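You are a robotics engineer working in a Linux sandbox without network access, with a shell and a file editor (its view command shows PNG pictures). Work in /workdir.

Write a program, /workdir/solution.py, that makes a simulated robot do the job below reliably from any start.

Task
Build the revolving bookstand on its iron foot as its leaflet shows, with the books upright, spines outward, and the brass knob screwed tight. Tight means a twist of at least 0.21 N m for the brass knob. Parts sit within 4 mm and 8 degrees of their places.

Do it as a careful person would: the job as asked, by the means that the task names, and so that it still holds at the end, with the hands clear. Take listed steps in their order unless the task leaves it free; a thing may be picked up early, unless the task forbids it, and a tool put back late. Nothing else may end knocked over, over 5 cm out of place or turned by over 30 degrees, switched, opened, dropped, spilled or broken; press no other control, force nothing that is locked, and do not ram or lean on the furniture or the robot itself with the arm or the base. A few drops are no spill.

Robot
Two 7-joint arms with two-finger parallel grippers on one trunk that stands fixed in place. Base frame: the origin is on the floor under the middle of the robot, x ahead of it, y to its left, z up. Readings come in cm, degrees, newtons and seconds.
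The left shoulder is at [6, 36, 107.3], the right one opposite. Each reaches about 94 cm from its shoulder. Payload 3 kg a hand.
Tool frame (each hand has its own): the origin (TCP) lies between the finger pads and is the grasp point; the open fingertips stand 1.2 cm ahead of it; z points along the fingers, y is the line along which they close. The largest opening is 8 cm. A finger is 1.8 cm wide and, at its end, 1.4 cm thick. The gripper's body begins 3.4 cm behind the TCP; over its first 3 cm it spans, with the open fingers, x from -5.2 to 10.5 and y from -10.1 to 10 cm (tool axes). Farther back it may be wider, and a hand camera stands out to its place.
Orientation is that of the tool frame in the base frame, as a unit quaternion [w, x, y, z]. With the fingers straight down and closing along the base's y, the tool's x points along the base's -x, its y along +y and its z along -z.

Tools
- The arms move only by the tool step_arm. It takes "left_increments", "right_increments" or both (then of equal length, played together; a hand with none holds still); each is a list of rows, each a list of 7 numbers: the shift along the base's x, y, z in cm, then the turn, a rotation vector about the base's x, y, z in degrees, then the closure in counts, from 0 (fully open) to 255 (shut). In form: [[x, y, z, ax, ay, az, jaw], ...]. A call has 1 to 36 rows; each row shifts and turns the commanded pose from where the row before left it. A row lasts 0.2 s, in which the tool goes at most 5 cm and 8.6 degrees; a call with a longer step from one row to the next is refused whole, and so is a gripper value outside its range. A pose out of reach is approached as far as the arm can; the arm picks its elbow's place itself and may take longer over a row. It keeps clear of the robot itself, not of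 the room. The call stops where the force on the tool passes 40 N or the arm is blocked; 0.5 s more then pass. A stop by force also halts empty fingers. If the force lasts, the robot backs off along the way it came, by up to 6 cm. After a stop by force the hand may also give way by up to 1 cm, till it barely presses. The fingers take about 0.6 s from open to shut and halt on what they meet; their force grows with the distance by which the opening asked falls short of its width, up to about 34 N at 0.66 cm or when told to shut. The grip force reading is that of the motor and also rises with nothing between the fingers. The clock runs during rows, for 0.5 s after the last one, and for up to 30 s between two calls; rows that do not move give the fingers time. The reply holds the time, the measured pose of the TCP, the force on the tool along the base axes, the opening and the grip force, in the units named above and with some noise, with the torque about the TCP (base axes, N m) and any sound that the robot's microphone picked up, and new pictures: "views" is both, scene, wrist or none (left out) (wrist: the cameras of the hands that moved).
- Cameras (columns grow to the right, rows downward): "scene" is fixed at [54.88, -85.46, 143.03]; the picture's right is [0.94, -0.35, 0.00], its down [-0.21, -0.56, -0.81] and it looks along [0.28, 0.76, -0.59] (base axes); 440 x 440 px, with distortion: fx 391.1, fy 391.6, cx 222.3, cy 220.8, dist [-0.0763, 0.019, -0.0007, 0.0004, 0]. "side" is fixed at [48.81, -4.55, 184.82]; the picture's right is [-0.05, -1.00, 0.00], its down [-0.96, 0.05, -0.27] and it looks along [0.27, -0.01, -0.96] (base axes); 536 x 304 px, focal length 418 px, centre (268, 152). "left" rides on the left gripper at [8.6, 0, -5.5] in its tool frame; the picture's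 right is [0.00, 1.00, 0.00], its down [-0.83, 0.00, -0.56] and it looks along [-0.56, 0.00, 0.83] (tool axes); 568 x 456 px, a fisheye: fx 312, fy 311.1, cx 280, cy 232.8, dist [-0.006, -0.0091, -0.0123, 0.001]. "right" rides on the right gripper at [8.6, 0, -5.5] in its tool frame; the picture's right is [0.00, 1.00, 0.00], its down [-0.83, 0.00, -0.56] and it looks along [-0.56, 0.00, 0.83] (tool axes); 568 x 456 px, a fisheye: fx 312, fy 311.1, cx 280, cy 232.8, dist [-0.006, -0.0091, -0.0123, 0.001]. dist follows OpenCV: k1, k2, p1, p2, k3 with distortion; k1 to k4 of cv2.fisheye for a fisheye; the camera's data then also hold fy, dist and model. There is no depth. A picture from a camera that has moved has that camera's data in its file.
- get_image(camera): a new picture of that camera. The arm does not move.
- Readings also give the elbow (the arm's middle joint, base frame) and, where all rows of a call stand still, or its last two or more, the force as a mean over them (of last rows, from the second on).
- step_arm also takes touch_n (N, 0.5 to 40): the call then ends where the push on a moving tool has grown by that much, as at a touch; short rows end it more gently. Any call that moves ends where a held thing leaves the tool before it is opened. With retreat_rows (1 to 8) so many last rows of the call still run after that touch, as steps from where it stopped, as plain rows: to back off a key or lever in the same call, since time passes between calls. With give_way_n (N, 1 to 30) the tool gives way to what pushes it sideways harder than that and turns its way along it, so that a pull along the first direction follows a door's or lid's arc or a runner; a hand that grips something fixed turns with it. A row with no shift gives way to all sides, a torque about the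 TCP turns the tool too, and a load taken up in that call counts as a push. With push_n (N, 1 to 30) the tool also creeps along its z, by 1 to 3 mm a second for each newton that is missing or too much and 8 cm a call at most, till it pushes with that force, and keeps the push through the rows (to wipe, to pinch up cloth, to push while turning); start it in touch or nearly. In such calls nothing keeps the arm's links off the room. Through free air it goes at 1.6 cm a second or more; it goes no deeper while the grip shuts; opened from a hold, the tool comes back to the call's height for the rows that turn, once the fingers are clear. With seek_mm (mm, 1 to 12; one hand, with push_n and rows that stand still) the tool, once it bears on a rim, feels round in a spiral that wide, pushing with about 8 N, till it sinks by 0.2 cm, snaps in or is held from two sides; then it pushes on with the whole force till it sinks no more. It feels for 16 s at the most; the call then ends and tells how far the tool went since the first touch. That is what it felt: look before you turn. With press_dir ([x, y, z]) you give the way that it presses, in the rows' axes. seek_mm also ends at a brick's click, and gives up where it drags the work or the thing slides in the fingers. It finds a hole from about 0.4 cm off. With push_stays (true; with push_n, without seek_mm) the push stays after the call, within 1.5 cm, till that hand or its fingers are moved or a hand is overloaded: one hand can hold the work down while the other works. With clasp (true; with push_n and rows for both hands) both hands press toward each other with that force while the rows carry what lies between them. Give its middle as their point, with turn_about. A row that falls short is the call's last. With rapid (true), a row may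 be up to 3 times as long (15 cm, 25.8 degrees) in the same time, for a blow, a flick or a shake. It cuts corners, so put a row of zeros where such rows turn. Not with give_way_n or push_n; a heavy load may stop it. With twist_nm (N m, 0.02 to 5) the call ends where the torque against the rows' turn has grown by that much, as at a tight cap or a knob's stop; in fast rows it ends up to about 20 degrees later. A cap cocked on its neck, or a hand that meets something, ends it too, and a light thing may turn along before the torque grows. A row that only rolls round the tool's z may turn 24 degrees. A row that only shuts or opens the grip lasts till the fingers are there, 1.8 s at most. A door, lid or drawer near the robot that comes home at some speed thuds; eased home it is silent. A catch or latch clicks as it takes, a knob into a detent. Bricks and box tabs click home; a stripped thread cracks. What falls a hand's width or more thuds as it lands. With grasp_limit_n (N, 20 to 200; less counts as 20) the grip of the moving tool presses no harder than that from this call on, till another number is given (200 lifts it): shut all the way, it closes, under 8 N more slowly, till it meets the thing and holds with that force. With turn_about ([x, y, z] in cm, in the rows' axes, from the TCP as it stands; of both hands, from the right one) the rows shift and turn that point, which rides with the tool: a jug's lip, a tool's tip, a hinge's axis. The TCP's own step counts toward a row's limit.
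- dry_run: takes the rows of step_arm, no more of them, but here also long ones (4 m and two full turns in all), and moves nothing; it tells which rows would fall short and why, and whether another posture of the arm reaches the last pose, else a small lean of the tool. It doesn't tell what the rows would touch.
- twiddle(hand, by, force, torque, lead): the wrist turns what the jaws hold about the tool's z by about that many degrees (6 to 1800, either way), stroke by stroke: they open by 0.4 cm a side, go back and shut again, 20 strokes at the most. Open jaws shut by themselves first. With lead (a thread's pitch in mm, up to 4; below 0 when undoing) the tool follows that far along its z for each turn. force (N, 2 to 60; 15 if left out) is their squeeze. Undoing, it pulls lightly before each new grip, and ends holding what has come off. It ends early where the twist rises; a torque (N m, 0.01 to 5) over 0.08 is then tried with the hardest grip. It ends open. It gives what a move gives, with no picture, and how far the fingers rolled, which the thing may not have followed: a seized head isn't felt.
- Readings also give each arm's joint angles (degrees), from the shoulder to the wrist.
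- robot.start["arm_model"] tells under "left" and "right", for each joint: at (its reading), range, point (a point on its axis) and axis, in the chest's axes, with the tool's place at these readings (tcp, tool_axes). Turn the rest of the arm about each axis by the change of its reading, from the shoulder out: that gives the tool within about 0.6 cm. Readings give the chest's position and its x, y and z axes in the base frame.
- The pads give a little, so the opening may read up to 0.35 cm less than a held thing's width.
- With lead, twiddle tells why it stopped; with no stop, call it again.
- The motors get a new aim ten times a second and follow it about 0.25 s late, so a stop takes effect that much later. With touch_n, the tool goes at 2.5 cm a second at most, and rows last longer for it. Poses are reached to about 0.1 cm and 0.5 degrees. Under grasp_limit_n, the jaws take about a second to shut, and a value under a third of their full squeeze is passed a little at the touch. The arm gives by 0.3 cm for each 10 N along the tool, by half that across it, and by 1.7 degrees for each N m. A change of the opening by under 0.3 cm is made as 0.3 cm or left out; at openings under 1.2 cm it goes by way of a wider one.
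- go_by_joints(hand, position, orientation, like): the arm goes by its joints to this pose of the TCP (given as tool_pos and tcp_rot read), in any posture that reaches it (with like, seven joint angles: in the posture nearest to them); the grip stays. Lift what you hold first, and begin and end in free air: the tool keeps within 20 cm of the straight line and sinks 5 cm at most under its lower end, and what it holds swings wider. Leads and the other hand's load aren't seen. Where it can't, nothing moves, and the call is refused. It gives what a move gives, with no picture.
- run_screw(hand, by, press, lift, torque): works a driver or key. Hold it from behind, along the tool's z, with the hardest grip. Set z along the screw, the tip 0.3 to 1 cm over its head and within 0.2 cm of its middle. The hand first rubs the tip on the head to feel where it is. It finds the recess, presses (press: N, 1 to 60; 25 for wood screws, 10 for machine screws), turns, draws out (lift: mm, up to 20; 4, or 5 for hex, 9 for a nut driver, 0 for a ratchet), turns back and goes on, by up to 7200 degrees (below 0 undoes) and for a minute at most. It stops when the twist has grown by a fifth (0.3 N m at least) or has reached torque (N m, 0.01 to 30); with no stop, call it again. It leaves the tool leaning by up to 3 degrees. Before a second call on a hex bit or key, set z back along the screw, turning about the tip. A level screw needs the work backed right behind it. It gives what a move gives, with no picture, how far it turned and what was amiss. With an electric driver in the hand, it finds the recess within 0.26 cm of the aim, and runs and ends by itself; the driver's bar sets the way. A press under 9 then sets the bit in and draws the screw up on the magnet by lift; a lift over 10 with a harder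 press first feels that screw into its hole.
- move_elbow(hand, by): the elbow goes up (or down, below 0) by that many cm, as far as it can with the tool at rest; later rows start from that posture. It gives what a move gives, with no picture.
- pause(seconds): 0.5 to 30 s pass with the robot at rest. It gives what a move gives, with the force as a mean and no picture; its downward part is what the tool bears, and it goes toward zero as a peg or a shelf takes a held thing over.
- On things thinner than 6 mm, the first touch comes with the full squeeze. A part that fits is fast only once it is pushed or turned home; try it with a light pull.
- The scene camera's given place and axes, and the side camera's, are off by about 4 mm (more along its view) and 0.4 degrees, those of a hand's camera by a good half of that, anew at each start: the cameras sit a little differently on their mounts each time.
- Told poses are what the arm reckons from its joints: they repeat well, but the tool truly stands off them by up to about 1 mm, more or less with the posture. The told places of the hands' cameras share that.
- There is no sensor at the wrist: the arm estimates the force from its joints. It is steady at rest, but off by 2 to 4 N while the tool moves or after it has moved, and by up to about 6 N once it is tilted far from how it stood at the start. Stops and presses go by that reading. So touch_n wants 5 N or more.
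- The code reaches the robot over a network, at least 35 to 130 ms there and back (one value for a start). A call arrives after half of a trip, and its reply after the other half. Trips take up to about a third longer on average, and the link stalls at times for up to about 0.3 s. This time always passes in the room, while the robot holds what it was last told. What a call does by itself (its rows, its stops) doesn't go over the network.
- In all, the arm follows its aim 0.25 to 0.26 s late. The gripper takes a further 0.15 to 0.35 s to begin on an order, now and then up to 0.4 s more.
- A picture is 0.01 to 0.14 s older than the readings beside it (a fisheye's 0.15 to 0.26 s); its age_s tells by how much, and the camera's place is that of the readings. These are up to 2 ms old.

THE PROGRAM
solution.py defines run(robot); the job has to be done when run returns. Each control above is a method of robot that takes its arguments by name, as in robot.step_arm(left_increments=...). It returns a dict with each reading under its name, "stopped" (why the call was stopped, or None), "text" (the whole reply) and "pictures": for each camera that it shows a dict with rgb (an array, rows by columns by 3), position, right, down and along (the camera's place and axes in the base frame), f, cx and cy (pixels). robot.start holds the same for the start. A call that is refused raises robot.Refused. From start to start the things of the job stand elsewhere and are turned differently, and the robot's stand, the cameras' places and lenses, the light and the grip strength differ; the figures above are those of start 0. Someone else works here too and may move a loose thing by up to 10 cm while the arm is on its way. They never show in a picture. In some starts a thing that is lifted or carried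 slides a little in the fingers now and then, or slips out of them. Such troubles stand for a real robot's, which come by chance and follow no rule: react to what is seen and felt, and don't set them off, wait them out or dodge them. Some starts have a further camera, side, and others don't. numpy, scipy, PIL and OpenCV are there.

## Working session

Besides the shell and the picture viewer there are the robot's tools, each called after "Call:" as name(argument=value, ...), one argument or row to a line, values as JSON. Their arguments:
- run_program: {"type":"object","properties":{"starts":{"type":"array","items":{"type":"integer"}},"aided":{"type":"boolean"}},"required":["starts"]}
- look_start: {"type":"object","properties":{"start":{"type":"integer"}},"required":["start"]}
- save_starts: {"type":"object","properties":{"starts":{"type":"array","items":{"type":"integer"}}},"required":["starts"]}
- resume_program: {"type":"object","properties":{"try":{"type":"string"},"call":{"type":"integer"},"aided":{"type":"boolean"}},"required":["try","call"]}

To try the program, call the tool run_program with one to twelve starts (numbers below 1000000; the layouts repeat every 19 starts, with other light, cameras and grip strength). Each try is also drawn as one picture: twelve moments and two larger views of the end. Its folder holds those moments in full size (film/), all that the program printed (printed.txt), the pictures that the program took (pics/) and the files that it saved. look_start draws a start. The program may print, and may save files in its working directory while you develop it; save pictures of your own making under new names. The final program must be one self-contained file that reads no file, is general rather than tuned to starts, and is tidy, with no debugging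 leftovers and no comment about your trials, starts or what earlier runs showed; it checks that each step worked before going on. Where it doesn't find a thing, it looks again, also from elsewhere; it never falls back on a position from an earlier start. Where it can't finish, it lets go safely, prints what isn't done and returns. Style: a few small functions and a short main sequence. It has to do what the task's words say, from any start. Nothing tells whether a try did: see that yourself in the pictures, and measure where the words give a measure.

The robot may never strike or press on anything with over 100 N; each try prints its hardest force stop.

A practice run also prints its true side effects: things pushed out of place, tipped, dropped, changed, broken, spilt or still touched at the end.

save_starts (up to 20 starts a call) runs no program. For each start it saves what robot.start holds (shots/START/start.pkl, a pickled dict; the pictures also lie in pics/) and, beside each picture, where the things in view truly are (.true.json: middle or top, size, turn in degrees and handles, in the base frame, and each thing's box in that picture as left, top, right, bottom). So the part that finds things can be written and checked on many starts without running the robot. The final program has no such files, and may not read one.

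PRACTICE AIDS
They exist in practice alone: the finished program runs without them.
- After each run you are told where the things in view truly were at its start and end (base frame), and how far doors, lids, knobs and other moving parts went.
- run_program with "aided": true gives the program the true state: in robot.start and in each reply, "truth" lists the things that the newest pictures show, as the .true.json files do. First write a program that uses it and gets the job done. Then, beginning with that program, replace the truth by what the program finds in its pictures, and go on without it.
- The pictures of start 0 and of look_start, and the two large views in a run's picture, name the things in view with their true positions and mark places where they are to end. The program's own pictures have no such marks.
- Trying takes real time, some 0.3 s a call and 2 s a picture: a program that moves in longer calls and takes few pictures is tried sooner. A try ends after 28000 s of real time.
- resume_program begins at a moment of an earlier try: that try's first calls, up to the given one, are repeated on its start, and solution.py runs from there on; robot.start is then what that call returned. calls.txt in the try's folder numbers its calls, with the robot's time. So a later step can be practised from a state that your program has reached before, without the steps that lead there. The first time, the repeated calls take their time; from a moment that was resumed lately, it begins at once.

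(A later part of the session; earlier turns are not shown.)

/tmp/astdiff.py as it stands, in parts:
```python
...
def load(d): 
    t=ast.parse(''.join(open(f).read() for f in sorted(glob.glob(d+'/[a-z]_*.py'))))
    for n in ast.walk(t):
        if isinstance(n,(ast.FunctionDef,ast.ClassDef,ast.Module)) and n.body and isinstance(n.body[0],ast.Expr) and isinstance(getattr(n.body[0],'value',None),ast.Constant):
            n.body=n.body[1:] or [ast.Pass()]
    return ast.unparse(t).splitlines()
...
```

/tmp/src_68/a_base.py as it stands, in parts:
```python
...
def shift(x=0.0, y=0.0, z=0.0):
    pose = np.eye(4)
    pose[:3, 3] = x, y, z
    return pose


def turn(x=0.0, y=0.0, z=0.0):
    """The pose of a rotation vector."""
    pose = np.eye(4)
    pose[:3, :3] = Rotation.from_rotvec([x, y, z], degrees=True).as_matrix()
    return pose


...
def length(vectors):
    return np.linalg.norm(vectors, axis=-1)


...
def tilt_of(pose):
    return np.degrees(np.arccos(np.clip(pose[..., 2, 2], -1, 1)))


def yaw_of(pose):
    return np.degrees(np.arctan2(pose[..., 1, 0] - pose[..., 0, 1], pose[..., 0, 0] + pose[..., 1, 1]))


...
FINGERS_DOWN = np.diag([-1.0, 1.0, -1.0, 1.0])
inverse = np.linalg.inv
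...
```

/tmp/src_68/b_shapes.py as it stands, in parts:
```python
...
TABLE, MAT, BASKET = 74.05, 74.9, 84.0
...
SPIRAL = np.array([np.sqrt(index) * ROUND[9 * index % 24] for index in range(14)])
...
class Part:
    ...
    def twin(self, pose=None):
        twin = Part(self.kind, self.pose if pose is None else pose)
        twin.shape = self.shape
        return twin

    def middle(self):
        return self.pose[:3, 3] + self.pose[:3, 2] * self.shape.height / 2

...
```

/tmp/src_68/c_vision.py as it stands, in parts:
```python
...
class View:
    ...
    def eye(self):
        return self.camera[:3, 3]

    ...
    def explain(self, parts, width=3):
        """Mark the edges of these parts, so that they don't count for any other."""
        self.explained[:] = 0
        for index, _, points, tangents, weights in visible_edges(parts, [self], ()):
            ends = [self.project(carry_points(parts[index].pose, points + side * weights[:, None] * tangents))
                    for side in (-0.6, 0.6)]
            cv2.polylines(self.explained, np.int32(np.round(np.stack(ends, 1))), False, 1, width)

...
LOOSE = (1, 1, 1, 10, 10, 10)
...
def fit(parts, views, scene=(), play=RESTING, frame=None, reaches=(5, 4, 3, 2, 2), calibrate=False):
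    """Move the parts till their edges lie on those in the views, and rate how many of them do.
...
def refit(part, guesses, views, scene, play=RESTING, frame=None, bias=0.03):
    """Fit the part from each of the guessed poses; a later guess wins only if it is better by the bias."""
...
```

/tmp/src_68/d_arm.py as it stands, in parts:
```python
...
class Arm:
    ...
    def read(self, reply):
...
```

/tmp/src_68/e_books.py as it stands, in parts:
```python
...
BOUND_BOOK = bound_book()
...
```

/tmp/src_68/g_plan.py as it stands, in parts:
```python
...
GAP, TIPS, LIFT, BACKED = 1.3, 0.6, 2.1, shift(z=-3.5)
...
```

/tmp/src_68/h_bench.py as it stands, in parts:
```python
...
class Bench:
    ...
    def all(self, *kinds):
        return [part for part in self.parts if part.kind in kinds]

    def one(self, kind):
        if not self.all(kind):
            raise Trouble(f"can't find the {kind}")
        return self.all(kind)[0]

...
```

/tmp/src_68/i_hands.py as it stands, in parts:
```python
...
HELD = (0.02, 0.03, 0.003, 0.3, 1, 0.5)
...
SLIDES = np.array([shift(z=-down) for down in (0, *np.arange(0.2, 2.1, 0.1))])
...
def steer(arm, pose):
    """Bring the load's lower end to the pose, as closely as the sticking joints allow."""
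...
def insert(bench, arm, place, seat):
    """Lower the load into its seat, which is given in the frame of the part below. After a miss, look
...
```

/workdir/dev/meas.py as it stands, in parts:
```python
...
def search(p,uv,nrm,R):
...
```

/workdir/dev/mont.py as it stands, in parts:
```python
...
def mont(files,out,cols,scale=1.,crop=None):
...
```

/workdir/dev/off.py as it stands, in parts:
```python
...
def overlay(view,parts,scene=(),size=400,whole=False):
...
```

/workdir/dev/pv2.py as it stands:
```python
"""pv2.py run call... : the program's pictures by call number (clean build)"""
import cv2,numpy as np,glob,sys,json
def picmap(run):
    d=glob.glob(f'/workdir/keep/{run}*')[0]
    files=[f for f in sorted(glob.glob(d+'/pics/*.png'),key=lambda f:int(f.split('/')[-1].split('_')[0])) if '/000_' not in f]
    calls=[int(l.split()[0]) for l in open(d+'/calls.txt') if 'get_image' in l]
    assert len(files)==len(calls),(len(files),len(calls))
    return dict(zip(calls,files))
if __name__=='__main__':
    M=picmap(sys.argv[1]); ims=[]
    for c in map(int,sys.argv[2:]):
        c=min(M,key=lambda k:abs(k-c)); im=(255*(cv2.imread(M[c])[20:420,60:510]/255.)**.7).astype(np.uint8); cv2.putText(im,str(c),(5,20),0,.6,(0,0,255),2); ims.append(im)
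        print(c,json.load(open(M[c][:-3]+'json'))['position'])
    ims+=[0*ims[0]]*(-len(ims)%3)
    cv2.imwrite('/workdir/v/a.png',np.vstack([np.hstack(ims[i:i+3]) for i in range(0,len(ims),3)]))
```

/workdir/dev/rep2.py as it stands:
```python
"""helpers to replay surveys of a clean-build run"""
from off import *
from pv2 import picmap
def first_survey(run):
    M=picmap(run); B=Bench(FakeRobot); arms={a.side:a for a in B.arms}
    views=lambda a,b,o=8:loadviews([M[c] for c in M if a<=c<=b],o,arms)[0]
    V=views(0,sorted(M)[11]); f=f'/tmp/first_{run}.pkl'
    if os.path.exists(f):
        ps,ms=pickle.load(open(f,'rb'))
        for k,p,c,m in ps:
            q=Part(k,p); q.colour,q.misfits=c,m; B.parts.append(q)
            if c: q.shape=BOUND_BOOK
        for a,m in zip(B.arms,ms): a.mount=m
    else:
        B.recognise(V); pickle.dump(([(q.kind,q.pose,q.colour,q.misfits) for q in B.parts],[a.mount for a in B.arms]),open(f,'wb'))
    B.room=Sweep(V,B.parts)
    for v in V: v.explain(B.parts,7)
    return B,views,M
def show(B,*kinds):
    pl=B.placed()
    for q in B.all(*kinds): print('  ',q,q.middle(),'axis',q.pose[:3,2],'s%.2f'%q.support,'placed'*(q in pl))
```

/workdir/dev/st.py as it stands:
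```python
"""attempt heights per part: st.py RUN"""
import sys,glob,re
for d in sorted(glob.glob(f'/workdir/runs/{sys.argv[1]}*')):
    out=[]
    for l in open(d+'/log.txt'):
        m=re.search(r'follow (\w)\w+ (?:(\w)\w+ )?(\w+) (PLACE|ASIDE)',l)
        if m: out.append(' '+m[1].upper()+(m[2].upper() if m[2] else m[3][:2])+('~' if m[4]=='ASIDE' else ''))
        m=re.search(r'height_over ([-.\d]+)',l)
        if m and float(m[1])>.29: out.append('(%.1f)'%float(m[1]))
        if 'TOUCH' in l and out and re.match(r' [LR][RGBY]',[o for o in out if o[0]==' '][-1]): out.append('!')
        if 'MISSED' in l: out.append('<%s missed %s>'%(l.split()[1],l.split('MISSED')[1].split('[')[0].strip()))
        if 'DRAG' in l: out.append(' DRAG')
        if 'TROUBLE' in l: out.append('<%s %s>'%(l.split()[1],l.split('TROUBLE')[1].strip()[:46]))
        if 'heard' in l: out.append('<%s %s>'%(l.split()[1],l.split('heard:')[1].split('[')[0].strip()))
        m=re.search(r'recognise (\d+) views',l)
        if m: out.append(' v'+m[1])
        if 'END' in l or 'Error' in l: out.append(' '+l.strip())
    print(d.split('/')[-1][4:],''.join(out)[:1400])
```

```bash
cd /workdir/dev; cat ../src/c_vision.py; cat > /tmp/r2.py <<'E'
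import sys; sys.path.insert(0,'/workdir/dev')
from rep2 import *
B,views,M=first_survey('069_start126')
ims=[]
for a,b in((435,459),(965,1030)):
    V=views(a,b); B.parts=[]
    for k,p,c,m in pickle.load(open(f'/tmp/s126_{b}.pkl','rb')):
        q=Part(k,p); q.colour,q.misfits=c,m; B.parts.append(q)
    F=next(q for q in B.all('post') if length(q.middle()-(75.4,-1.8,75))<2); O=[q for q in B.parts if q is not F]
    for v in V: v.explain(O)
    T=Part('post',np.eye(4)); refit(T,[shift(82.8,5.1,75.6)@turn(z=y)@turn(y=90)@shift(z=-T.shape.height/2) for y in (35,40,45,50,215,220,225,230)],V,O,LOOSE)
    fit([F],V,O,LOOSE)
    for q in T,F:
        print(q.middle(),q.pose[:3,2],'s%.2f seen %.0f'%(q.support,q.seen)); s=[]
        for v in V:
            t=q.twin(); fit([t],[v],O,(1e-3,)*6,reaches=(2,)); s.append((t.seen,t.support,v))
        print('   ',' '.join('%.0f/%.1f'%x[:2] for x in s))
        if b==459: ims+=[overlay(v,[q],O,300) for _,_,v in sorted(s,key=lambda x:-x[0])[:5]]
mont([i for i in ims if i is not None],'/workdir/v/a.png',5)
E
OMP_NUM_THREADS=1 timeout 575 python3 /tmp/r2.py 2>&1 | head -30
```

```text
# ---------------------------------------------------------------- seeing

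def hidden(eye, points, pose, boxes, margin=-0.04):
    """Which points the boxes, given in the frame of pose, hide from the eye."""
    back = inverse(pose)
    start = carry_points(back, eye[None])
    rays = (carry_points(back, points) - start + 1e-9)[:, None]
    low, high = ((boxes[:, 0] + side * (boxes[:, 1] + margin) - start) / rays for side in (-1, 1))
    enter, leave = np.minimum(low, high).max(-1), np.maximum(low, high).min(-1)
    return ((enter < leave) & (enter < 1) & (enter > 0)).any(1)


class View:
    """A picture of a hand's fisheye camera."""

    def __init__(self, picture, arm):
        self.arm, self.hand, self.fingers = arm, arm.pose, hand_boxes(arm.opening)
        self.focus, self.centre = np.array([picture["f"], picture["fy"]]), np.array([picture["cx"], picture["cy"]])
        self.angles = np.linspace(0, 1.25, 200)
        self.radii = self.angles * np.polyval([*picture["dist"][::-1], 1], self.angles ** 2)
        left, _, right = np.linalg.svd(np.array([picture["right"], picture["down"], picture["along"]]).T)
        self.told = shift(*picture["position"])
        self.told[:3, :3] = left @ right
        smooth = cv2.GaussianBlur(np.float32(picture["rgb"]), (0, 0), 0.7)
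        self.rgb = np.uint8(smooth.round())
        self.slopes = [np.int16(cv2.Scharr(smooth, -1, *order, scale=2)) for order in ((1, 0), (0, 1))]
        self.faint = np.int16(128 + 1.6 * cv2.GaussianBlur(smooth.max(2), (0, 0), 3))
        self.explained = np.zeros(self.faint.shape, np.uint8)

    @property
    def camera(self):
        return self.told @ self.arm.mount

    @property
    def eye(self):
        return self.camera[:3, 3]

    def project(self, points):
        local = (points - self.eye) @ self.camera[:3, :3]
        radius = np.interp(np.arctan2(length(local[:, :2]), local[:, 2]), self.angles, self.radii)
        return self.centre + self.focus * unit(local[:, :2]) * radius[:, None]

    def rays(self, pixels):
        flat = (pixels - self.centre) / self.focus
        angle = np.interp(length(flat), self.radii, self.angles)
        return np.c_[unit(flat) * np.sin(angle)[:, None], np.cos(angle)] @ self.camera[:3, :3].T

    def shows(self, points, parts=()):
        """Which points are in the picture, near enough, and behind neither the hand nor the parts."""
        pixels, eye = self.project(points), self.eye
        shown = ((pixels > 4) & (pixels < np.array(self.rgb.shape[1::-1]) - 5)).all(1)
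        shown &= (length((pixels - self.centre) / self.focus) < 1.02) & (length(points - eye) < 55)
        shown[shown] = ~hidden(eye, points[shown], self.hand, self.fingers, 0.08)
        for part in parts:
            aside = length(np.cross(unit(points[shown] - eye), part.middle() - eye))
            if (aside < part.shape.radius + 2).any():
                shown[shown] = ~hidden(eye, points[shown], part.pose, part.shape.cores)
        return shown

    def explain(self, parts, width=3):
        """Mark the edges of these parts, so that they don't count for any other."""
        self.explained[:] = 0
        for index, _, points, tangents, weights in visible_edges(parts, [self], ()):
            ends = [self.project(carry_points(parts[index].pose, points + side * weights[:, None] * tangents))
                    for side in (-0.6, 0.6)]
            cv2.polylines(self.explained, np.int32(np.round(np.stack(ends, 1))), False, 1, width)

    def unexplained(self, pixels):
        return self.explained[tuple(np.round(pixels).astype(int).T[::-1])] == 0

    def edge_pixels(self):
        """The pixels on edges, but for the hand's, and the picture's slope at each."""
        slope_x, slope_y = (np.int16(slope / self.faint[..., None] * 16) for slope in self.slopes)
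        rows, columns = np.nonzero(cv2.Canny(slope_x, slope_y, 6, 12, L2gradient=True))
        pixels, slopes = np.c_[columns, rows], np.stack([slope_x[rows, columns], slope_y[rows, columns]], -1) / 16
        keep = self.shows(self.eye + 25 * self.rays(pixels))
        return pixels[keep], slopes[np.arange(len(rows)), length(slopes).argmax(1)][keep]

    def white(self):
        """The colour of the pale mat in this light."""
        spots = np.insert(GRID[40:140:5, 80:340:5], 2, MAT, axis=2).reshape(-1, 3)
        colours = self.colours(spots[self.shows(spots)])
        colours = colours[(colours.max(1) < 250) & (colours.max(1) > 60)]
        if len(colours) < 20:
            return np.ones(3)
        colours /= colours.mean(1, keepdims=True)
        return np.median(colours[colours[:, 2] >= np.median(colours[:, 2])], 0)

    def colours(self, points):
        return self.sample(self.rgb, self.project(points)[:, None])[:, 0] if len(points) else np.zeros((0, 3))

    @staticmethod
    def sample(image, pixels):
        return np.float32(cv2.remap(image, np.float32(pixels), None, cv2.INTER_CUBIC, borderMode=cv2.BORDER_REPLICATE))

    def find_edges(self, points, tangents, reach):
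        """Seek each edge within reach pixels: normals, offsets along them, pixel sizes, clearness from 0 to 1."""
        normals = unit(np.cross(points - self.eye, tangents))
        pixels = self.project(points)
        along = unit(self.project(points + 0.01 * tangents) - pixels)
        across = along[:, ::-1] * [1, -1]
        size = 0.01 / dot(self.project(points + 0.01 * normals) - pixels, across)
        steps = np.arange(-reach - 1, reach + 2)
        line = pixels[:, None] + steps[:, None] * across[:, None]
        slopes = np.stack([sum(self.sample(slope, line + k * along[:, None]) for k in (-1.5, 0, 1.5)) / 3
                           for slope in self.slopes], -1)
        strength, skew = (length(dot(slopes, way[:, None, None])) for way in (across, along))
        clear = np.clip((strength - skew) / self.sample(self.faint, pixels[:, None]), 0, None)[:, 1:-1] ** 2
        before, here, after = strength[:, :-2], strength[:, 1:-1], strength[:, 2:]
        clear = clear / (1 + clear) * (here > before) * (here >= after)
        offsets = steps[1:-1] + (before - after) / np.minimum(2 * (before + after - 2 * here), -1e-6)
        best = np.arange(len(points)), np.argmax(clear / (1 + (offsets / (0.7 * reach)) ** 2), 1)
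        return normals, np.where(clear[best] > 0, offsets[best], 0) * size, np.abs(size), clear[best]


# How far a part may have shifted and turned, along and about x, y and z.
RESTING = (1, 1, 0.003, 0.02, 0.02, 10)
LOOSE = (1, 1, 1, 10, 10, 10)
SEATED = (0.3, 0.3, 0.003, 0.02, 0.02, 0.3)
LEANING = (0.01, 0.01, 0.003, 0.2, 0.2, 0.1)
MOUNT_PLAY = (0.1, 0.1, 0.2, 0.15, 0.15, 0.15)


def stiffness_of(play, pose, frame):
    """What holds a pose where it is, if it has that play along the frame's axes and about its origin."""
    change = np.eye(6)
    if frame is not None:
        change[:3, 3:] = np.radians(np.cross(np.eye(3), frame[:3, 3] - pose[:3, 3]).T)
        change = linalg.block_diag(frame[:3, :3].T, frame[:3, :3].T) @ change
    return change.T / np.square(play) @ change


def balanced(found, total):
    """The share of the edges that was found, as a geometric mean over their directions: a part isn't
    borne out by one long line that happens to run along it."""
    share, prior = np.trace(found) / (np.trace(total) + 2), 0.03 * np.trace(total) + 0.5
    return np.cbrt(np.linalg.det(found + prior * share * np.eye(3)) / np.linalg.det(total + prior * np.eye(3)))


def fit(parts, views, scene=(), play=RESTING, frame=None, reaches=(5, 4, 3, 2, 2), calibrate=False):
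    """Move the parts till their edges lie on those in the views, and rate how many of them do.

    With calibrate the cameras' mounts are fitted too."""
    arms = list({view.arm.side: view.arm for view in views}.values()) if calibrate else []
    starts = [part.pose for part in parts] + [np.eye(4)] * len(arms)
    stiffness = linalg.block_diag(*[stiffness_of(play, part.pose, frame) for part in parts],
                                  *[stiffness_of(MOUNT_PLAY, arm.mount, None) for arm in arms])
    for step, reach in enumerate(reaches):
        if step in (0, len(reaches) - 2):
            seen = visible_edges(parts, views, scene)
        now = [part.pose for part in parts] + [arm.mount for arm in arms]
        matrix, pull = stiffness.copy(), stiffness @ np.concatenate(list(map(step_between, now, starts)))
        found, total = np.zeros((2, len(parts), 3, 3))
        for index, view, points, tangents, weights in seen:
            pose = parts[index].pose
            points = carry_points(pose, points)
            normals, offsets, size, clear = view.find_edges(points, tangents @ pose[:3, :3].T, reach)
            slopes = np.c_[normals, np.radians(np.cross(points - pose[:3, 3], normals))]
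            slots = 6 * index + np.arange(6)
            if calibrate:
                told = view.told[:3, :3]
                slopes = np.c_[slopes, -normals @ told, -np.radians(np.cross(points - view.eye, normals)) @ told]
                slots = np.r_[slots, 6 * (len(parts) + arms.index(view.arm)) + np.arange(6)]
            trust = weights * clear / (0.5 * size) ** 2 / (1 + (offsets / (0.3 * reach * size)) ** 2)
            matrix[np.ix_(slots, slots)] += slopes.T * trust @ slopes
            pull[slots] += slopes.T * trust @ offsets
            found[index] += tangents.T * weights * clear * np.exp(-(offsets / (size + 0.04)) ** 2) @ tangents
            total[index] += tangents.T * weights @ tangents
        steps = np.linalg.solve(matrix, pull).reshape(-1, 6)
        for index, part in enumerate(parts):
            if not part.shape.period:
                steps[index, 3:] -= part.pose[:3, 2] * (part.pose[:3, 2] @ steps[index, 3:])
            part.pose = nudged(part.pose, steps[index])
            part.support, part.seen = balanced(found[index], total[index]), np.trace(total[index])
        for arm, change in zip(arms, steps[len(parts):]):
            arm.mount = nudged(arm.mount, change)


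def refit(part, guesses, views, scene, play=RESTING, frame=None, bias=0.03):
    """Fit the part from each of the guessed poses; a later guess wins only if it is better by the bias."""
    trials = [part.twin(pose) for pose in guesses]
    for trial in trials:
        fit([trial], views, [other for other in scene if other is not part], play, frame)
    best = max(trials, key=lambda trial: trial.support + bias * (trial is trials[0]))
    part.pose, part.support, part.seen = best.pose, best.support, best.seen


def visible_edges(parts, views, scene):
    """For each part and view, the edges to be seen, in the part's own frame."""
    seen = []
    for (index, part), view in itertools.product(enumerate(parts), views):
        points, tangents, weights = part.shape.outline(part.pose, view.eye)
        shown = view.shows(points, dict.fromkeys([*parts, *scene]))
        shown[shown] = view.unexplained(view.project(points[shown]))
        if shown.any():
            back = inverse(part.pose)
            points, tangents = carry_points(back, points[shown]), tangents[shown] @ back[:3, :3].T
            seen.append((index, view, points, tangents, weights[shown]))
    return seen


CORNER, CELL, CELLS = np.array([50.0, -60.0]), 0.25, (200, 420)
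GRID = CORNER + CELL * np.stack(np.indices(CELLS), -1)


def cells_of(points):
    index = np.round((points[..., :2] - CORNER) / CELL).astype(int)
    return tuple(np.clip(index[..., k], 0, CELLS[k] - 1) for k in (0, 1))


class Sweep:
    """Where, on each level over the bench, the views agree on an edge that isn't the bare room's: one
    map for each level direction, and a last one for upright edges."""

    BINS = 12

    def __init__(self, views, known, room=None):
        self.views, self.room, self.levels = views, room, {}
        votes = [self.votes(view, known) for view in views]
        self.eyes, self.rays, self.bins, self.weights = map(np.concatenate, zip(*votes))
        spots = np.insert(GRID[::4, ::4], 2, MAT + 4, axis=2)
        cover = sum(view.shows(spots.reshape(-1, 3)) for view in views).reshape(spots.shape[:2])
        self.cover = cv2.resize(cv2.blur(np.float32(np.maximum(cover, 3)), (7, 7)), CELLS[::-1])

    def votes(self, view, known):
        """The view's edge pixels that no known part explains."""
        view.explain(known)
        pixels, slopes = view.edge_pixels
        rays, beside = view.rays(pixels), view.rays(pixels + unit(slopes[:, ::-1] * [1, -1]))
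        keep = (rays[:, 2] < -0.45) & view.unexplained(pixels)
        rays, beside = (-ray[keep] / ray[keep, 2:] for ray in (rays, beside))
        clear = dot(slopes, slopes)[keep]
        weights = length(beside - rays) * clear / (0.7 + clear)
        upright = (length(np.cross(unit(beside - rays), unit(rays * [1, 1, 0]))) < 0.2) & (length(rays[:, :2]) > 0.2)
        rays, bins = np.r_[rays, rays[upright]], np.r_[self.bin(beside - rays), np.full(upright.sum(), self.BINS)]
        return np.tile(view.eye, (len(rays), 1)), rays, bins, np.r_[weights, 1.5 * weights[upright]]

    def bin(self, directions):
        level = np.round(np.arctan2(directions[:, 1], directions[:, 0]) / np.pi * self.BINS).astype(int) % self.BINS
        return np.where(np.abs(directions[:, 2]) > 0.97, self.BINS, level)

    def tally(self, index):
        drop, size = self.eyes[:, 2] - index * CELL, (self.BINS + 1, *CELLS)
        cells = np.ravel_multi_index((self.bins, *cells_of(self.eyes + self.rays * drop[:, None])), size)
        votes = np.bincount(cells, self.weights * drop / CELL, np.prod(size)).reshape(size)
        votes = np.pad(np.float32(votes[:, 1:-1, 1:-1]), ((0, 0), (1, 1), (1, 1))) / self.cover
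        votes[:-1] += 0.6 * (np.roll(votes[:-1], 1, 0) + np.roll(votes[:-1], -1, 0))
        votes = np.array([cv2.GaussianBlur(v, (0, 0), 0.7) - cv2.GaussianBlur(v, (0, 0), 3) for v in votes])
        return votes - np.maximum(self.room.tally(index), 0) if self.room else votes

    def level(self, index):
        if index not in self.levels:
            self.levels[index] = np.int8(120 * np.tanh(3 * self.tally(index)))
        return self.levels[index]

    def score(self, shape, pose):
        """How well the shape's edges meet the votes, with the pose shifted to each cell."""
        tangents = shape.tangents @ pose[:3, :3].T
        facing = np.maximum(shape.one_face @ pose[2, :3], shape.other_face @ pose[2, :3])
        smooth = np.where(np.abs(tangents[:, 2]) > 0.9, 0.02, 0.3) * (np.abs(facing) < 0.4)
        weights = shape.weights * np.where(shape.sharp, np.clip(0.4 + facing, 0, 1), smooth)
        picks = np.searchsorted(np.cumsum(weights), (np.arange(100) + 0.5) / 100 * weights.sum())
        cells = np.round(carry_points(pose, shape.points[picks]) / CELL).astype(int)
        total = np.zeros(CELLS, np.int16)
        for (x, y, z), direction in zip(cells, self.bin(tangents[picks])):
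            total[max(-x, 0):CELLS[0] - x, max(-y, 0):CELLS[1] - y] += (
                self.level(z)[direction, max(x, 0):CELLS[0] + x, max(y, 0):CELLS[1] + y])
        return total

    def proposals(self, parts, poses, count):
        """The best places for a group of parts, lying as in one of the poses."""
        best, which = np.zeros(CELLS, np.int16), np.zeros(CELLS, int)
        for index, pose in enumerate(poses):
            score = sum(self.score(part.shape, pose @ part.pose) // len(parts) for part in parts)
            which[score > best] = index
            best = np.maximum(best, score)
        peaks = np.argwhere((best == ndimage.maximum_filter(best, 7)) & (best > 0) & (GRID[..., 0] < TABLE_BACK))
        peaks = peaks[np.argsort(-best[tuple(peaks.T)])[:count]]
        return [shift(*GRID[i, j]) @ poses[which[i, j]] for i, j in peaks]
[82.71  5.11 75.51] [ 0.81  0.58 -0.07] s0.32 seen 208
    0/0.0 26/0.4 29/0.3 28/0.3 26/0.4 12/0.2 0/0.0 17/0.3 23/0.4 26/0.4 22/0.2 0/0.0
[75.33 -1.79 75.34] [-0.69 -0.73  0.03] s0.45 seen 73
    0/0.0 0/0.0 0/0.0 10/0.1 2/0.3 2/0.0 11/0.7 0/0.0 14/0.5 13/0.5 14/0.4 7/0.5
[82.8   5.1  75.48] [ 0.81  0.59 -0.04] s0.31 seen 341
    0/0.0 27/0.3 26/0.4 28/0.2 26/0.4 13/0.3 0/0.0 12/0.2 25/0.4 28/0.3 25/0.2 0/0.0 0/0.0 0/0.0 0/0.0 0/0.0 28/0.3 18/0.2 28/0.4 18/0.4 0/0.0 17/0.2 18/0.3 2/0.4
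[75.74 -1.65 74.93] [-0.72 -0.68  0.12] s0.51 seen 47
    0/0.0 0/0.0 2/0.3 5/0.0 2/0.5 2/0.5 6/0.6 0/0.0 6/0.6 6/0.5 10/0.4 4/0.6 0/0.0 0/0.0 0/0.0 0/0.0 0/0.0 0/0.0 6/0.1 3/0.5 0/0.0 3/0.5 0/0.0 0/0.0
```

View /workdir/v/a.png

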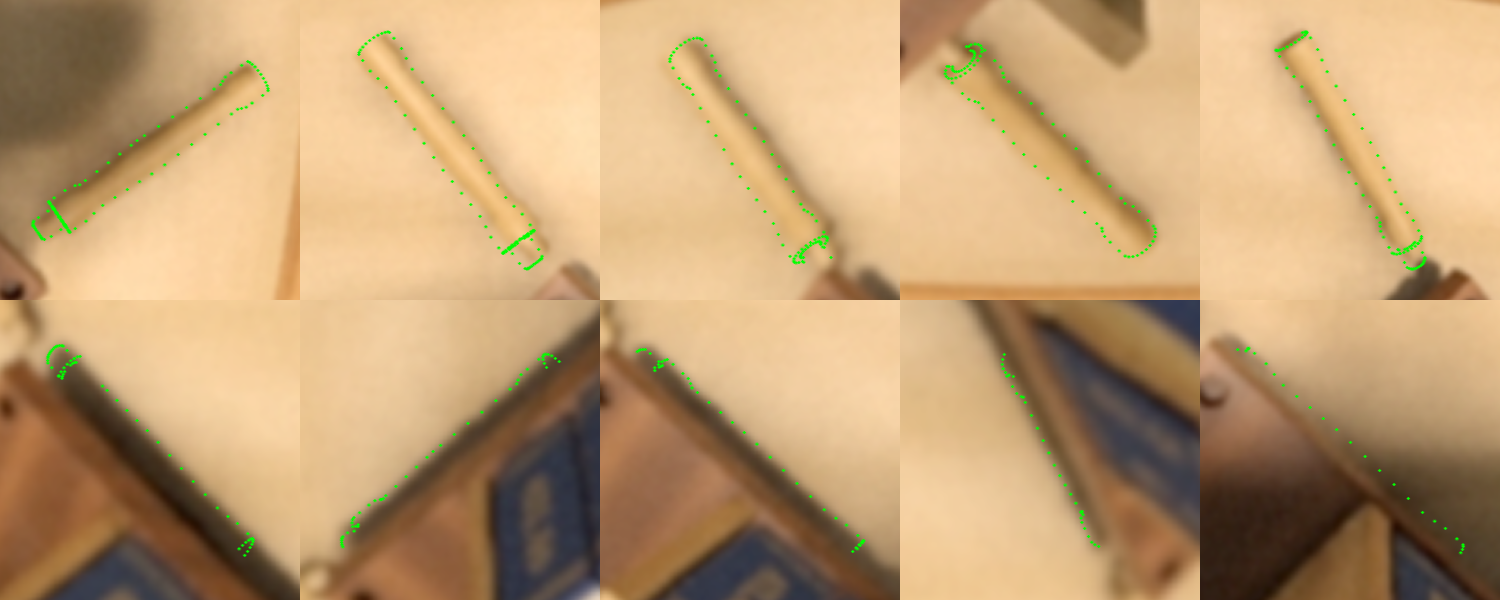

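```bash
cd /workdir/dev; sed -i 's#/workdir/runs/#/workdir/keep/#' st.py; python3 st.py 065 | cut -c1-420; python3 st.py 066 | cut -c1-420; cat > /tmp/r3.py <<'E'
import sys; sys.path.insert(0,'/workdir/dev')
from rep2 import *
B,views,M=first_survey('069_start126')
for c in (337,339,345,347,351,354,414,417,419,422,428):
    v=views(c,c)[0]; print(c,v.hand[:3,3],'yaw %.1f tilt %.1f'%(yaw_of(v.hand@FINGERS_DOWN),180-tilt_of(v.hand)))
ims=[]
for c in (339,345,347,351,270,275,292,298):
    im=cv2.resize((255*(cv2.imread(M[c])[170:250,240:320]/255.)**.6).astype(np.uint8),None,fx=4.5,fy=4.5,interpolation=cv2.INTER_CUBIC); cv2.putText(im,str(c),(5,20),0,.6,(0,0,255),2); ims.append(im)
mont(ims,'/workdir/v/a.png',4)
E
OMP_NUM_THREADS=1 python3 /tmp/r3.py; awk '$1>=419 && $1<=429 || $1>=366 && $1<=376' ../keep/069_start126/calls.txt | awk '{printf "%s:%.1f%s ",$1,$2,substr($4,1,1)}'
```

```text
start107  v12 LY~ RR~ Lfo~ Lsh<c87 the shelf isn't where it was expected> v12 Lsh LG~ LB~ RY~ Ldi Ldi Ldi Ldi Rpo Rpo Rpo Rpo RB RB RR RR LG LG LY LY v12 Rto Rkn~ Rkn(0.8) v12 1496 c725 END cpu 144 pics 211
start108  v12 LR~ RY~ Rfo~ Lsh LB~ LG~ RR~ Ldi Ldi Ldi RY~ Ldi Rpo Rpo Rpo Rpo LB LB LR LR RG RG! RY RY v12 Rto Rkn(0.7) v12 1476 c692 END cpu 127 pics 197
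start109  v12 RY~ LG~ Rfo~ Lsh<c87 the shelf isn't where it was expected> v12 Lsh LB~ LR~ Ldi Ldi Ldi Ldi RY~ Rpo Rpo Rpo Rpo LB LB LR LR RG RG~ RG RY RY v12 Rto Rkn(0.8) v12 1549 c714 END cpu 148 pics 211
start110  v12 v16 RY~ LR~ RG~ RY~ Rfo~ Lsh RR~ RB~<c180 the blue book slipped out of the fingers> v12 v16 RB~ Ldi Ldi Ldi Ldi Rpo(0.8)(0.8)(0.8) Rpo Rpo Rpo LB LB LR LR RG RG<c590 the green book slipped out of the fingers> v12 v16 RG RY RY<c696 the yellow book slipped out of the fingers> v12 v16 RY v12 v16 Rto Lkn(0.7) v12 2019 c888 END cpu 306 pics 267
start111  v12 Rfo~ Lsh RY~ RB~ RR~ LG~ Ldi Ldi Ldi Ldi Rpo Rpo Rpo Rpo LB LB LR LR~ LR RG RG RY~ RY RY~ RY v12 Rto Rkn(0.8) v12 1443 c705 END cpu 129 pics 202
start112  v12 LR~ RG~ Rfo~ Lsh RB~ RR~ Ldi Ldi Ldi Ldi Rpo Rpo Rpo Rpo LB LB~ LB LR~ LR LR RG RG LY~!! RY RY<c575 the fingers missed the yellow book> v12 RY~ RY v12 Rto Rkn(1.2)(0.8) v12 1633 c766 END cpu 159 pics 222
start113  v12 v16 RY~ Rfo~ Lsh LB~ LG~ RR~ Ldi Ldi Ldi<c212 the divider slipped out of the fingers> v12 v20 Ldi Ldi~<c285 the left hand didn't get through (stopped in r><c289 the left hand didn't get through (stopped in r> v12 v20 Ldi~<c340 the left hand didn't get through (out of reach> v12 v20 Ldi~<c391 the left hand didn't get through (out of reach> v12 v20 Ldi~<c442 the left hand didn't get through (out of reach>
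start114  v12 v16 RG~ Rfo~ Lsh RB~ RR~ Ldi Ldi Ldi Ldi Rpo Rpo Rpo Rpo LR~ LB RB LR LR RG RG<c467 the green book slipped out of the fingers> v12 v16 RG RY~<c544 the yellow book slipped out of the fingers> v12 v16 RY RY v12 v16 Rto Lkn<c714 the knob slipped out of the fingers> v12 Rkn(0.8) v12 1831 c805 END cpu 249 pics 247
start115  v12 RG~ Lkn~ RY~ Rfo~ Lsh RR~ RB~ Ldi Ldi Ldi Ldi Rpo Rpo Rpo Rpo LB LR~ LB LR LR RG RG RY RY v12 Rto Lkn(1.2)(0.8) v12 1424 c680 END cpu 135 pics 199
start116  v12 RB~ LR~ Rfo~ Rfo~ Lsh RR~ RG~ Ldi Ldi Ldi Ldi Rpo Rpo Rpo Rpo RB RB LR LR LG LG RY<c512 the yellow book slipped out of the fingers> v12 RY RY~ RY! v12 Rto Rkn(0.8) v12 1544 c732 END cpu 148 pics 212
337 [69.27 -9.49 88.21] yaw 93.5 tilt 0.7
339 [69.16 -8.16 87.77] yaw 93.5 tilt 0.7
345 [69.24 -8.07 87.24] yaw 93.4 tilt 0.7
347 [69.13 -8.09 87.87] yaw 93.5 tilt 0.7
351 [68.69 -8.03 86.63] yaw 90.8 tilt 0.4
354 [68.66 -8.05 90.19] yaw 90.8 tilt 0.4
414 [ 77.6  -17.14  85.49] yaw -179.6 tilt 0.3
417 [ 77.64 -17.34  81.94] yaw 179.9 tilt 0.3
419 [ 77.66 -17.37  83.99] yaw 179.9 tilt 0.3
422 [57.95 -8.35 86.38] yaw 45.7 tilt 1.8
428 [61.62 -4.74 89.18] yaw 45.7 tilt 1.7
366:678.2s 367:678.3g 368:679.8s 369:680.8s 370:681.8s 371:688.0s 372:690.0s 373:691.8s 374:693.2s 375:693.3g 376:695.1s 419:772.0g 420:779.0s 421:780.4s 422:780.5g 423:782.0s 424:788.2s 425:790.2s 426:791.6s 427:793.0s 428:793.1g 429:795.3s 
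```

View /workdir/v/a.png

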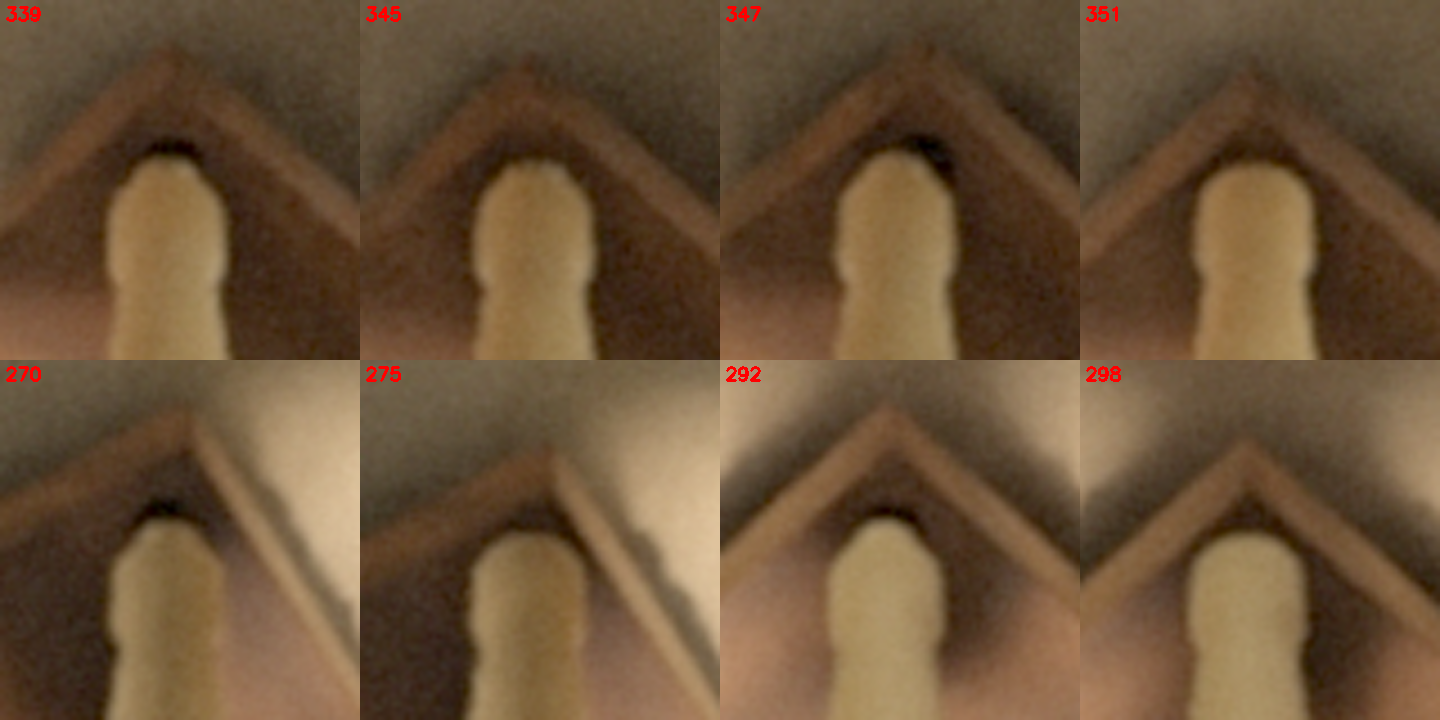

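```bash
cd /workdir/dev; sed -n 70,110p log.py | cut -c1-250; python3 - <<'E'
import glob,re,numpy as np
R=[]
for d in sorted(glob.glob('/workdir/keep/06[5-7]*')+glob.glob('/workdir/keep/05[68]*')):
    kind=None; last=None
    try: L=open(d+'/log.txt').read().split('\n')
    except: continue
    for l in L:
        m=re.search(r'follow (\w)\w+ (?:(\w)\w+ )?(\w+) (PLACE|ASIDE)',l)
        if m: kind=m[3]
        m=re.search(r'c(\d+) +-> sight',l)
        if m: c0=int(m[1])
        m=re.search(r'c(\d+) +-> steer.*',l)
        if m: last=(int(m[1])-c0,l.split('steer')[1])
        m=re.search(r'height_over ([-.\d]+)',l)
        if m and kind=='post' and last: R.append((d[-12:],*last,m[1])); last=None
print(len(R))
for r in R:
    if float(r[3])>.3 or r[1]>=4: print(*r)
print(np.bincount([r[1] for r in R]))
E
```

```text
_wrap(None, "pick", lambda b, p: "w%.1f s%.1f g%s" % (p.width, p.spread, p.grasp[:3, 3]), _pick_after)
_wrap(None, "look_at_load", None, lambda r, b, a: "s%.2f/%.0f %s" % (a.load.support, a.load.seen, _hold(a)))
_wrap(None, "sight", None, lambda r, b, a, base: "%s | %s" % (_desc(base), _rel(b, a, base)))
_wrap(None, "steer", None, lambda r, a, pose: "err %s" % step_between(a.load.pose, pose))
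if "height_over" in globals(): _wrap(None, "height_over", None, lambda r, b, a, base, seat: "%.2f" % r[0])
for _n in ("insert", "slide_in", "push_home", "turn_stand", "screw_on", "set_down", "let_go", "steady_stand"):
    if _n in globals(): _wrap(None, _n, lambda *a, **k: "")
_wrap(Bench, "follow_shelf", None, lambda r, b, *a: _desc(b.one("shelf"))) if globals().get("_FS") else 0
_wrap(Bench, "check", None, lambda r, b, a, q, p: _desc(q))
_wrap(Bench, "confirm", None, lambda r, b, a, q, *p: _desc(q))
_wrap(Bench, "recognise", lambda b, v: "%d views" % len(v), lambda r, b, v: "%s placed %d; weak/tilted: %s" % (r, len(b.placed()), "; ".join(_desc(q, 26) for q in b.parts if q.support < SURE - .05 or 2 < tilt_of(q.pose) < 178)))
_glance = Bench.glance_round
def _gl(b, v):
    n = len(b.missed); _glance(b, v)
    for q in b.missed[n:]: _log("MISSED", _desc(q))
Bench.glance_round = _gl
class _Stop(Exception): pass
_let_go = let_go
def let_go(bench, *a):
    _log("TROUBLE", _sys.exc_info()[1])
    _S["troubles"] = _S.get("troubles", 0) + 1
    if _S["troubles"] > globals().get("_MAX_TROUBLES", 0): raise _Stop()
    return _let_go(bench, *a)
_init = Bench.__init__
def _binit(self, robot): _init(self, robot); _S["bench"] = self
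Bench.__init__ = _binit
_run = run
def run(robot):
    t0 = _time.process_time()
    try: (globals().get("dev_run") or _run)(_Robot(robot))
    except _Stop: _log("STOPPED at trouble")
    except BaseException: _log(_tb.format_exc()); raise
    finally:
        _log("END cpu %.0f pics %d" % (_time.process_time() - t0, _S["pic"]))
        if _S["bench"]: _snap("end")
        _pk.dump(dict(snaps=_S["snaps"], pics=_S.get("pics"), truths=_S.get("truths"), joints=_S.get("joints")), open("state.pkl", "wb"))
90
056_start102 4  err [-0.09 -0.02 -0.01 -0.27  0.07  0.19] -0.02
056_start102 4  err [-0.07  0.02  0.04 -0.05 -0.21  0.08] -0.03
056_start104 4  err [ 0.05  0.01 -0.04  0.07 -0.01 -0.25] 0.04
056_start104 4  err [ 0.04 -0.07  0.02 -0.16  0.2   0.22] 0.09
056_start104 4  err [-0.    0.04 -0.04 -0.17 -0.05  0.3 ] 0.06
056_start105 4  err [ 0.04 -0.01 -0.05  0.32  0.06  0.08] 0.12
056_start105 4  err [ 0.02 -0.01 -0.02  0.01  0.08 -0.03] 0.17
056_start105 4  err [-0.04 -0.05  0.01  0.11  0.07 -0.11] 0.14
056_start105 4  err [-0.    0.    0.04 -0.21  0.29 -0.16] 0.06
/056_start96 4  err [-0.03  0.05  0.08 -0.36 -0.19  0.13] 0.13
/056_start96 4  err [-0.02  0.09  0.03 -0.21  0.01  0.09] 0.09
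/056_start97 4  err [ 0.04 -0.01  0.05 -0.34 -0.24  0.06] 0.03
/056_start97 4  err [-0.01 -0.08  0.    0.17 -0.24 -0.31] 0.07
/056_start97 4  err [ 0.02 -0.03  0.04  0.14 -0.25  0.32] 0.07
/056_start97 4  err [ 0.03 -0.02 -0.04 -0.2   0.25 -0.12] 0.13
/056_start98 4  err [-0.01 -0.06  0.02  0.06  0.08 -0.08] 0.12
/056_start98 4  err [ 0.07 -0.08 -0.05  0.48 -0.13  0.3 ] 0.03
/056_start98 4  err [-0.01 -0.07  0.01  0.19  0.28  0.23] 0.08
058_start100 4  err [ 0.05 -0.05 -0.01  0.1  -0.05  0.06] 0.14
058_start100 4  err [-0.04  0.04  0.03  0.19  0.01 -0.13] -0.02
058_start100 4  err [-0.04  0.1   0.08  0.03  0.08  0.  ] 0.07
058_start101 4  err [-0.03  0.02  0.02  0.03 -0.09 -0.13] 0.04
058_start101 4  err [ 0.01  0.03 -0.06  0.09 -0.09  0.01] 0.15
058_start101 4  err [ 0.01  0.06 -0.02  0.02 -0.28 -0.18] 0.08
058_start101 4  err [-0.05  0.06 -0.02  0.01 -0.33 -0.16] 0.08
058_start103 4  err [ 0.02  0.05  0.03  0.23 -0.27  0.23] 0.12
058_start103 4  err [0.02 0.09 0.   0.39 0.18 0.12] 0.18
058_start103 4  err [-0.02  0.01 -0.   -0.19  0.24 -0.42] 0.10
058_start106 4  err [ 0.02  0.02 -0.23 -0.01  0.18  0.08] 1.16
058_start106 1  err [ 0.   -0.01 -0.19 -0.04 -0.07  0.24] 1.15
058_start106 4  err [ 0.04 -0.02  0.01  0.22  0.1  -0.19] -0.03
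058_start106 4  err [ 0.08 -0.03 -0.05 -0.2   0.16 -0.13] 0.74
058_start106 4  err [-0.03 -0.04  0.02 -0.06 -0.23  0.18] 0.05
/058_start99 4  err [ 0.01 -0.04  0.07  0.14  0.01 -0.08] 0.07
/058_start99 4  err [-0.03  0.    0.    0.13  0.3  -0.06] 0.09
/058_start99 4  err [ 0.06 -0.05  0.05 -0.29  0.02 -0.29] 0.08
065_start107 4  err [ 0.02  0.05 -0.02 -0.08 -0.06  0.07] 0.14
065_start107 4  err [-0.07 -0.02 -0.03  0.26 -0.02 -0.08] 0.19
065_start107 4  err [-0.05  0.03 -0.02  0.15 -0.26 -0.32] 0.12
065_start108 4  err [-0.03  0.02 -0.02  0.11  0.29  0.12] 0.19
065_start108 4  err [-0.05  0.05 -0.02 -0.07  0.11 -0.28] 0.20
065_start109 4  err [-0.08 -0.   -0.    0.04 -0.2  -0.21] 0.17
065_start109 4  err [ 0.    0.    0.    0.08 -0.07 -0.11] 0.19
065_start109 4  err [-0.01 -0.02  0.04  0.02  0.14  0.22] 0.17
065_start110 4  err [ 0.02 -0.08 -0.02  0.16 -0.07  0.13] 0.84
065_start110 4  err [-0.09  0.    0.02  0.07 -0.21  0.06] 0.84
065_start110 4  err [-0.05  0.01 -0.04 -0.19  0.32 -0.42] 0.81
065_start110 4  err [-0.    0.    0.04  0.26  0.38 -0.08] 0.16
065_start110 4  err [ 0.05  0.05  0.05  0.18 -0.23  0.03] 0.15
065_start110 4  err [-0.08  0.04 -0.01  0.04  0.1  -0.06] 0.22
065_start111 4  err [ 0.03 -0.05  0.03  0.09  0.1  -0.17] 0.11
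065_start111 4  err [ 0.01  0.02  0.02  0.03  0.39 -0.24] 0.18
066_start112 4  err [-0.07  0.01  0.   -0.11  0.05 -0.42] 0.03
066_start112 4  err [ 0.02  0.04 -0.05  0.05 -0.05  0.28] 0.14
066_start114 4  err [-0.04 -0.    0.03  0.27 -0.09 -0.03] 0.17
066_start114 4  err [ 0.08 -0.02  0.1   0.03  0.08  0.12] 0.19
066_start114 4  err [ 0.02 -0.09 -0.07  0.07 -0.01  0.01] 0.21
066_start114 4  err [ 0.02 -0.1  -0.06  0.02  0.31  0.12] 0.25
066_start115 4  err [ 0.06 -0.02 -0.06  0.09 -0.07  0.05] 0.13
066_start116 4  err [ 0.01 -0.05  0.02  0.18 -0.22  0.43] 0.21
067_start113 4  err [-0.02  0.05  0.   -0.11  0.   -0.1 ] 0.20
067_start113 4  err [-0.03  0.04 -0.01  0.14 -0.32  0.24] 0.14
067_start113 4  err [-0.03  0.01  0.04  0.09  0.29 -0.13] 0.03
067_start113 4  err [ 0.04  0.    0.01 -0.01  0.03 -0.22] 0.13
[ 0 16 10  1 63]
```

```bash
cd /workdir/dev; cat > /tmp/r4.py <<'E'
import sys; sys.path.insert(0,'/workdir/dev')
from rep2 import *
B,views,M=first_survey('069_start126')
B.parts=[]
for k,p,c,m in pickle.load(open(f'/tmp/s126_459.pkl','rb')):
    q=Part(k,p); q.colour,q.misfits=c,m; B.parts.append(q)
    if c: q.shape=BOUND_BOOK
sh=B.one('shelf'); print('shelf after',sh.pose[:3,3],yaw_of(sh.pose))
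red=min(B.all('book'),key=lambda q:length(q.middle()-(59,-7,77)))
red.pose=shift(75.2,-17.3,MAT); ims=[]
v=views(414,414,4.3)[0]; refit(red,[shift(*.17*o)@red.pose for o in SPIRAL],[v],B.parts); print('before',red.pose[:3,3],red.support)
hold=inverse(views(417,417)[0].hand)@red.pose
for c in (417,419,422):
    v=views(c,c,2.85)[0]; red.pose=v.hand@hold; refit(red,SLIDES@red.pose,[v],B.parts,HELD,v.hand,.1); hold=inverse(v.hand)@red.pose
    print(c,'hold',hold[:3,3],'s%.2f'%red.support,'book',red.pose[:3,3],'tilt %.1f'%tilt_of(red.pose)); ims.append(overlay(v,[red],B.parts,450))
for c,o in ((422,2.85),(428,3.5)):
    v=views(c,c,o)[0]; t=sh.twin(); refit(t,[sh.pose@turn(z=a) for a in (0,-2,2,4,-4)],[v],[q for q in B.parts if q is not sh]); print(c,'shelf',t.pose[:3,3],yaw_of(t.pose),'s%.2f seen %.0f'%(t.support,t.seen))
    ims.append(overlay(v,[t],[q for q in B.parts if q is not sh],450))
v=views(428,428)[0]; rel=inverse(sh.pose)@v.hand@inverse(BACKED)@hold; print('released at',rel[:3,3])
mont(ims,'/workdir/v/a.png',3)
E
OMP_NUM_THREADS=1 python3 /tmp/r4.py
```

```text
shelf after [68.51  1.12 76.9 ] -134.1017026226836
before [ 75.33 -17.36  74.9 ] 0.6217722607895367
417 hold [-2.36 -0.01  7.01] s0.51 book [ 75.31 -17.36  74.92] tilt 0.5
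419 hold [-2.38  0.    7.  ] s0.59 book [ 75.32 -17.38  76.98] tilt 0.8
422 hold [-2.37  0.03  7.  ] s0.72 book [59.37 -6.65 79.33] tilt 0.9
422 shelf [68.44  1.12 76.9 ] -133.88445402242658 s0.63 seen 19
428 shelf [68.43  1.16 76.9 ] -133.8741994284625 s0.60 seen 65
released at [ 6.92 -1.    1.72]
```

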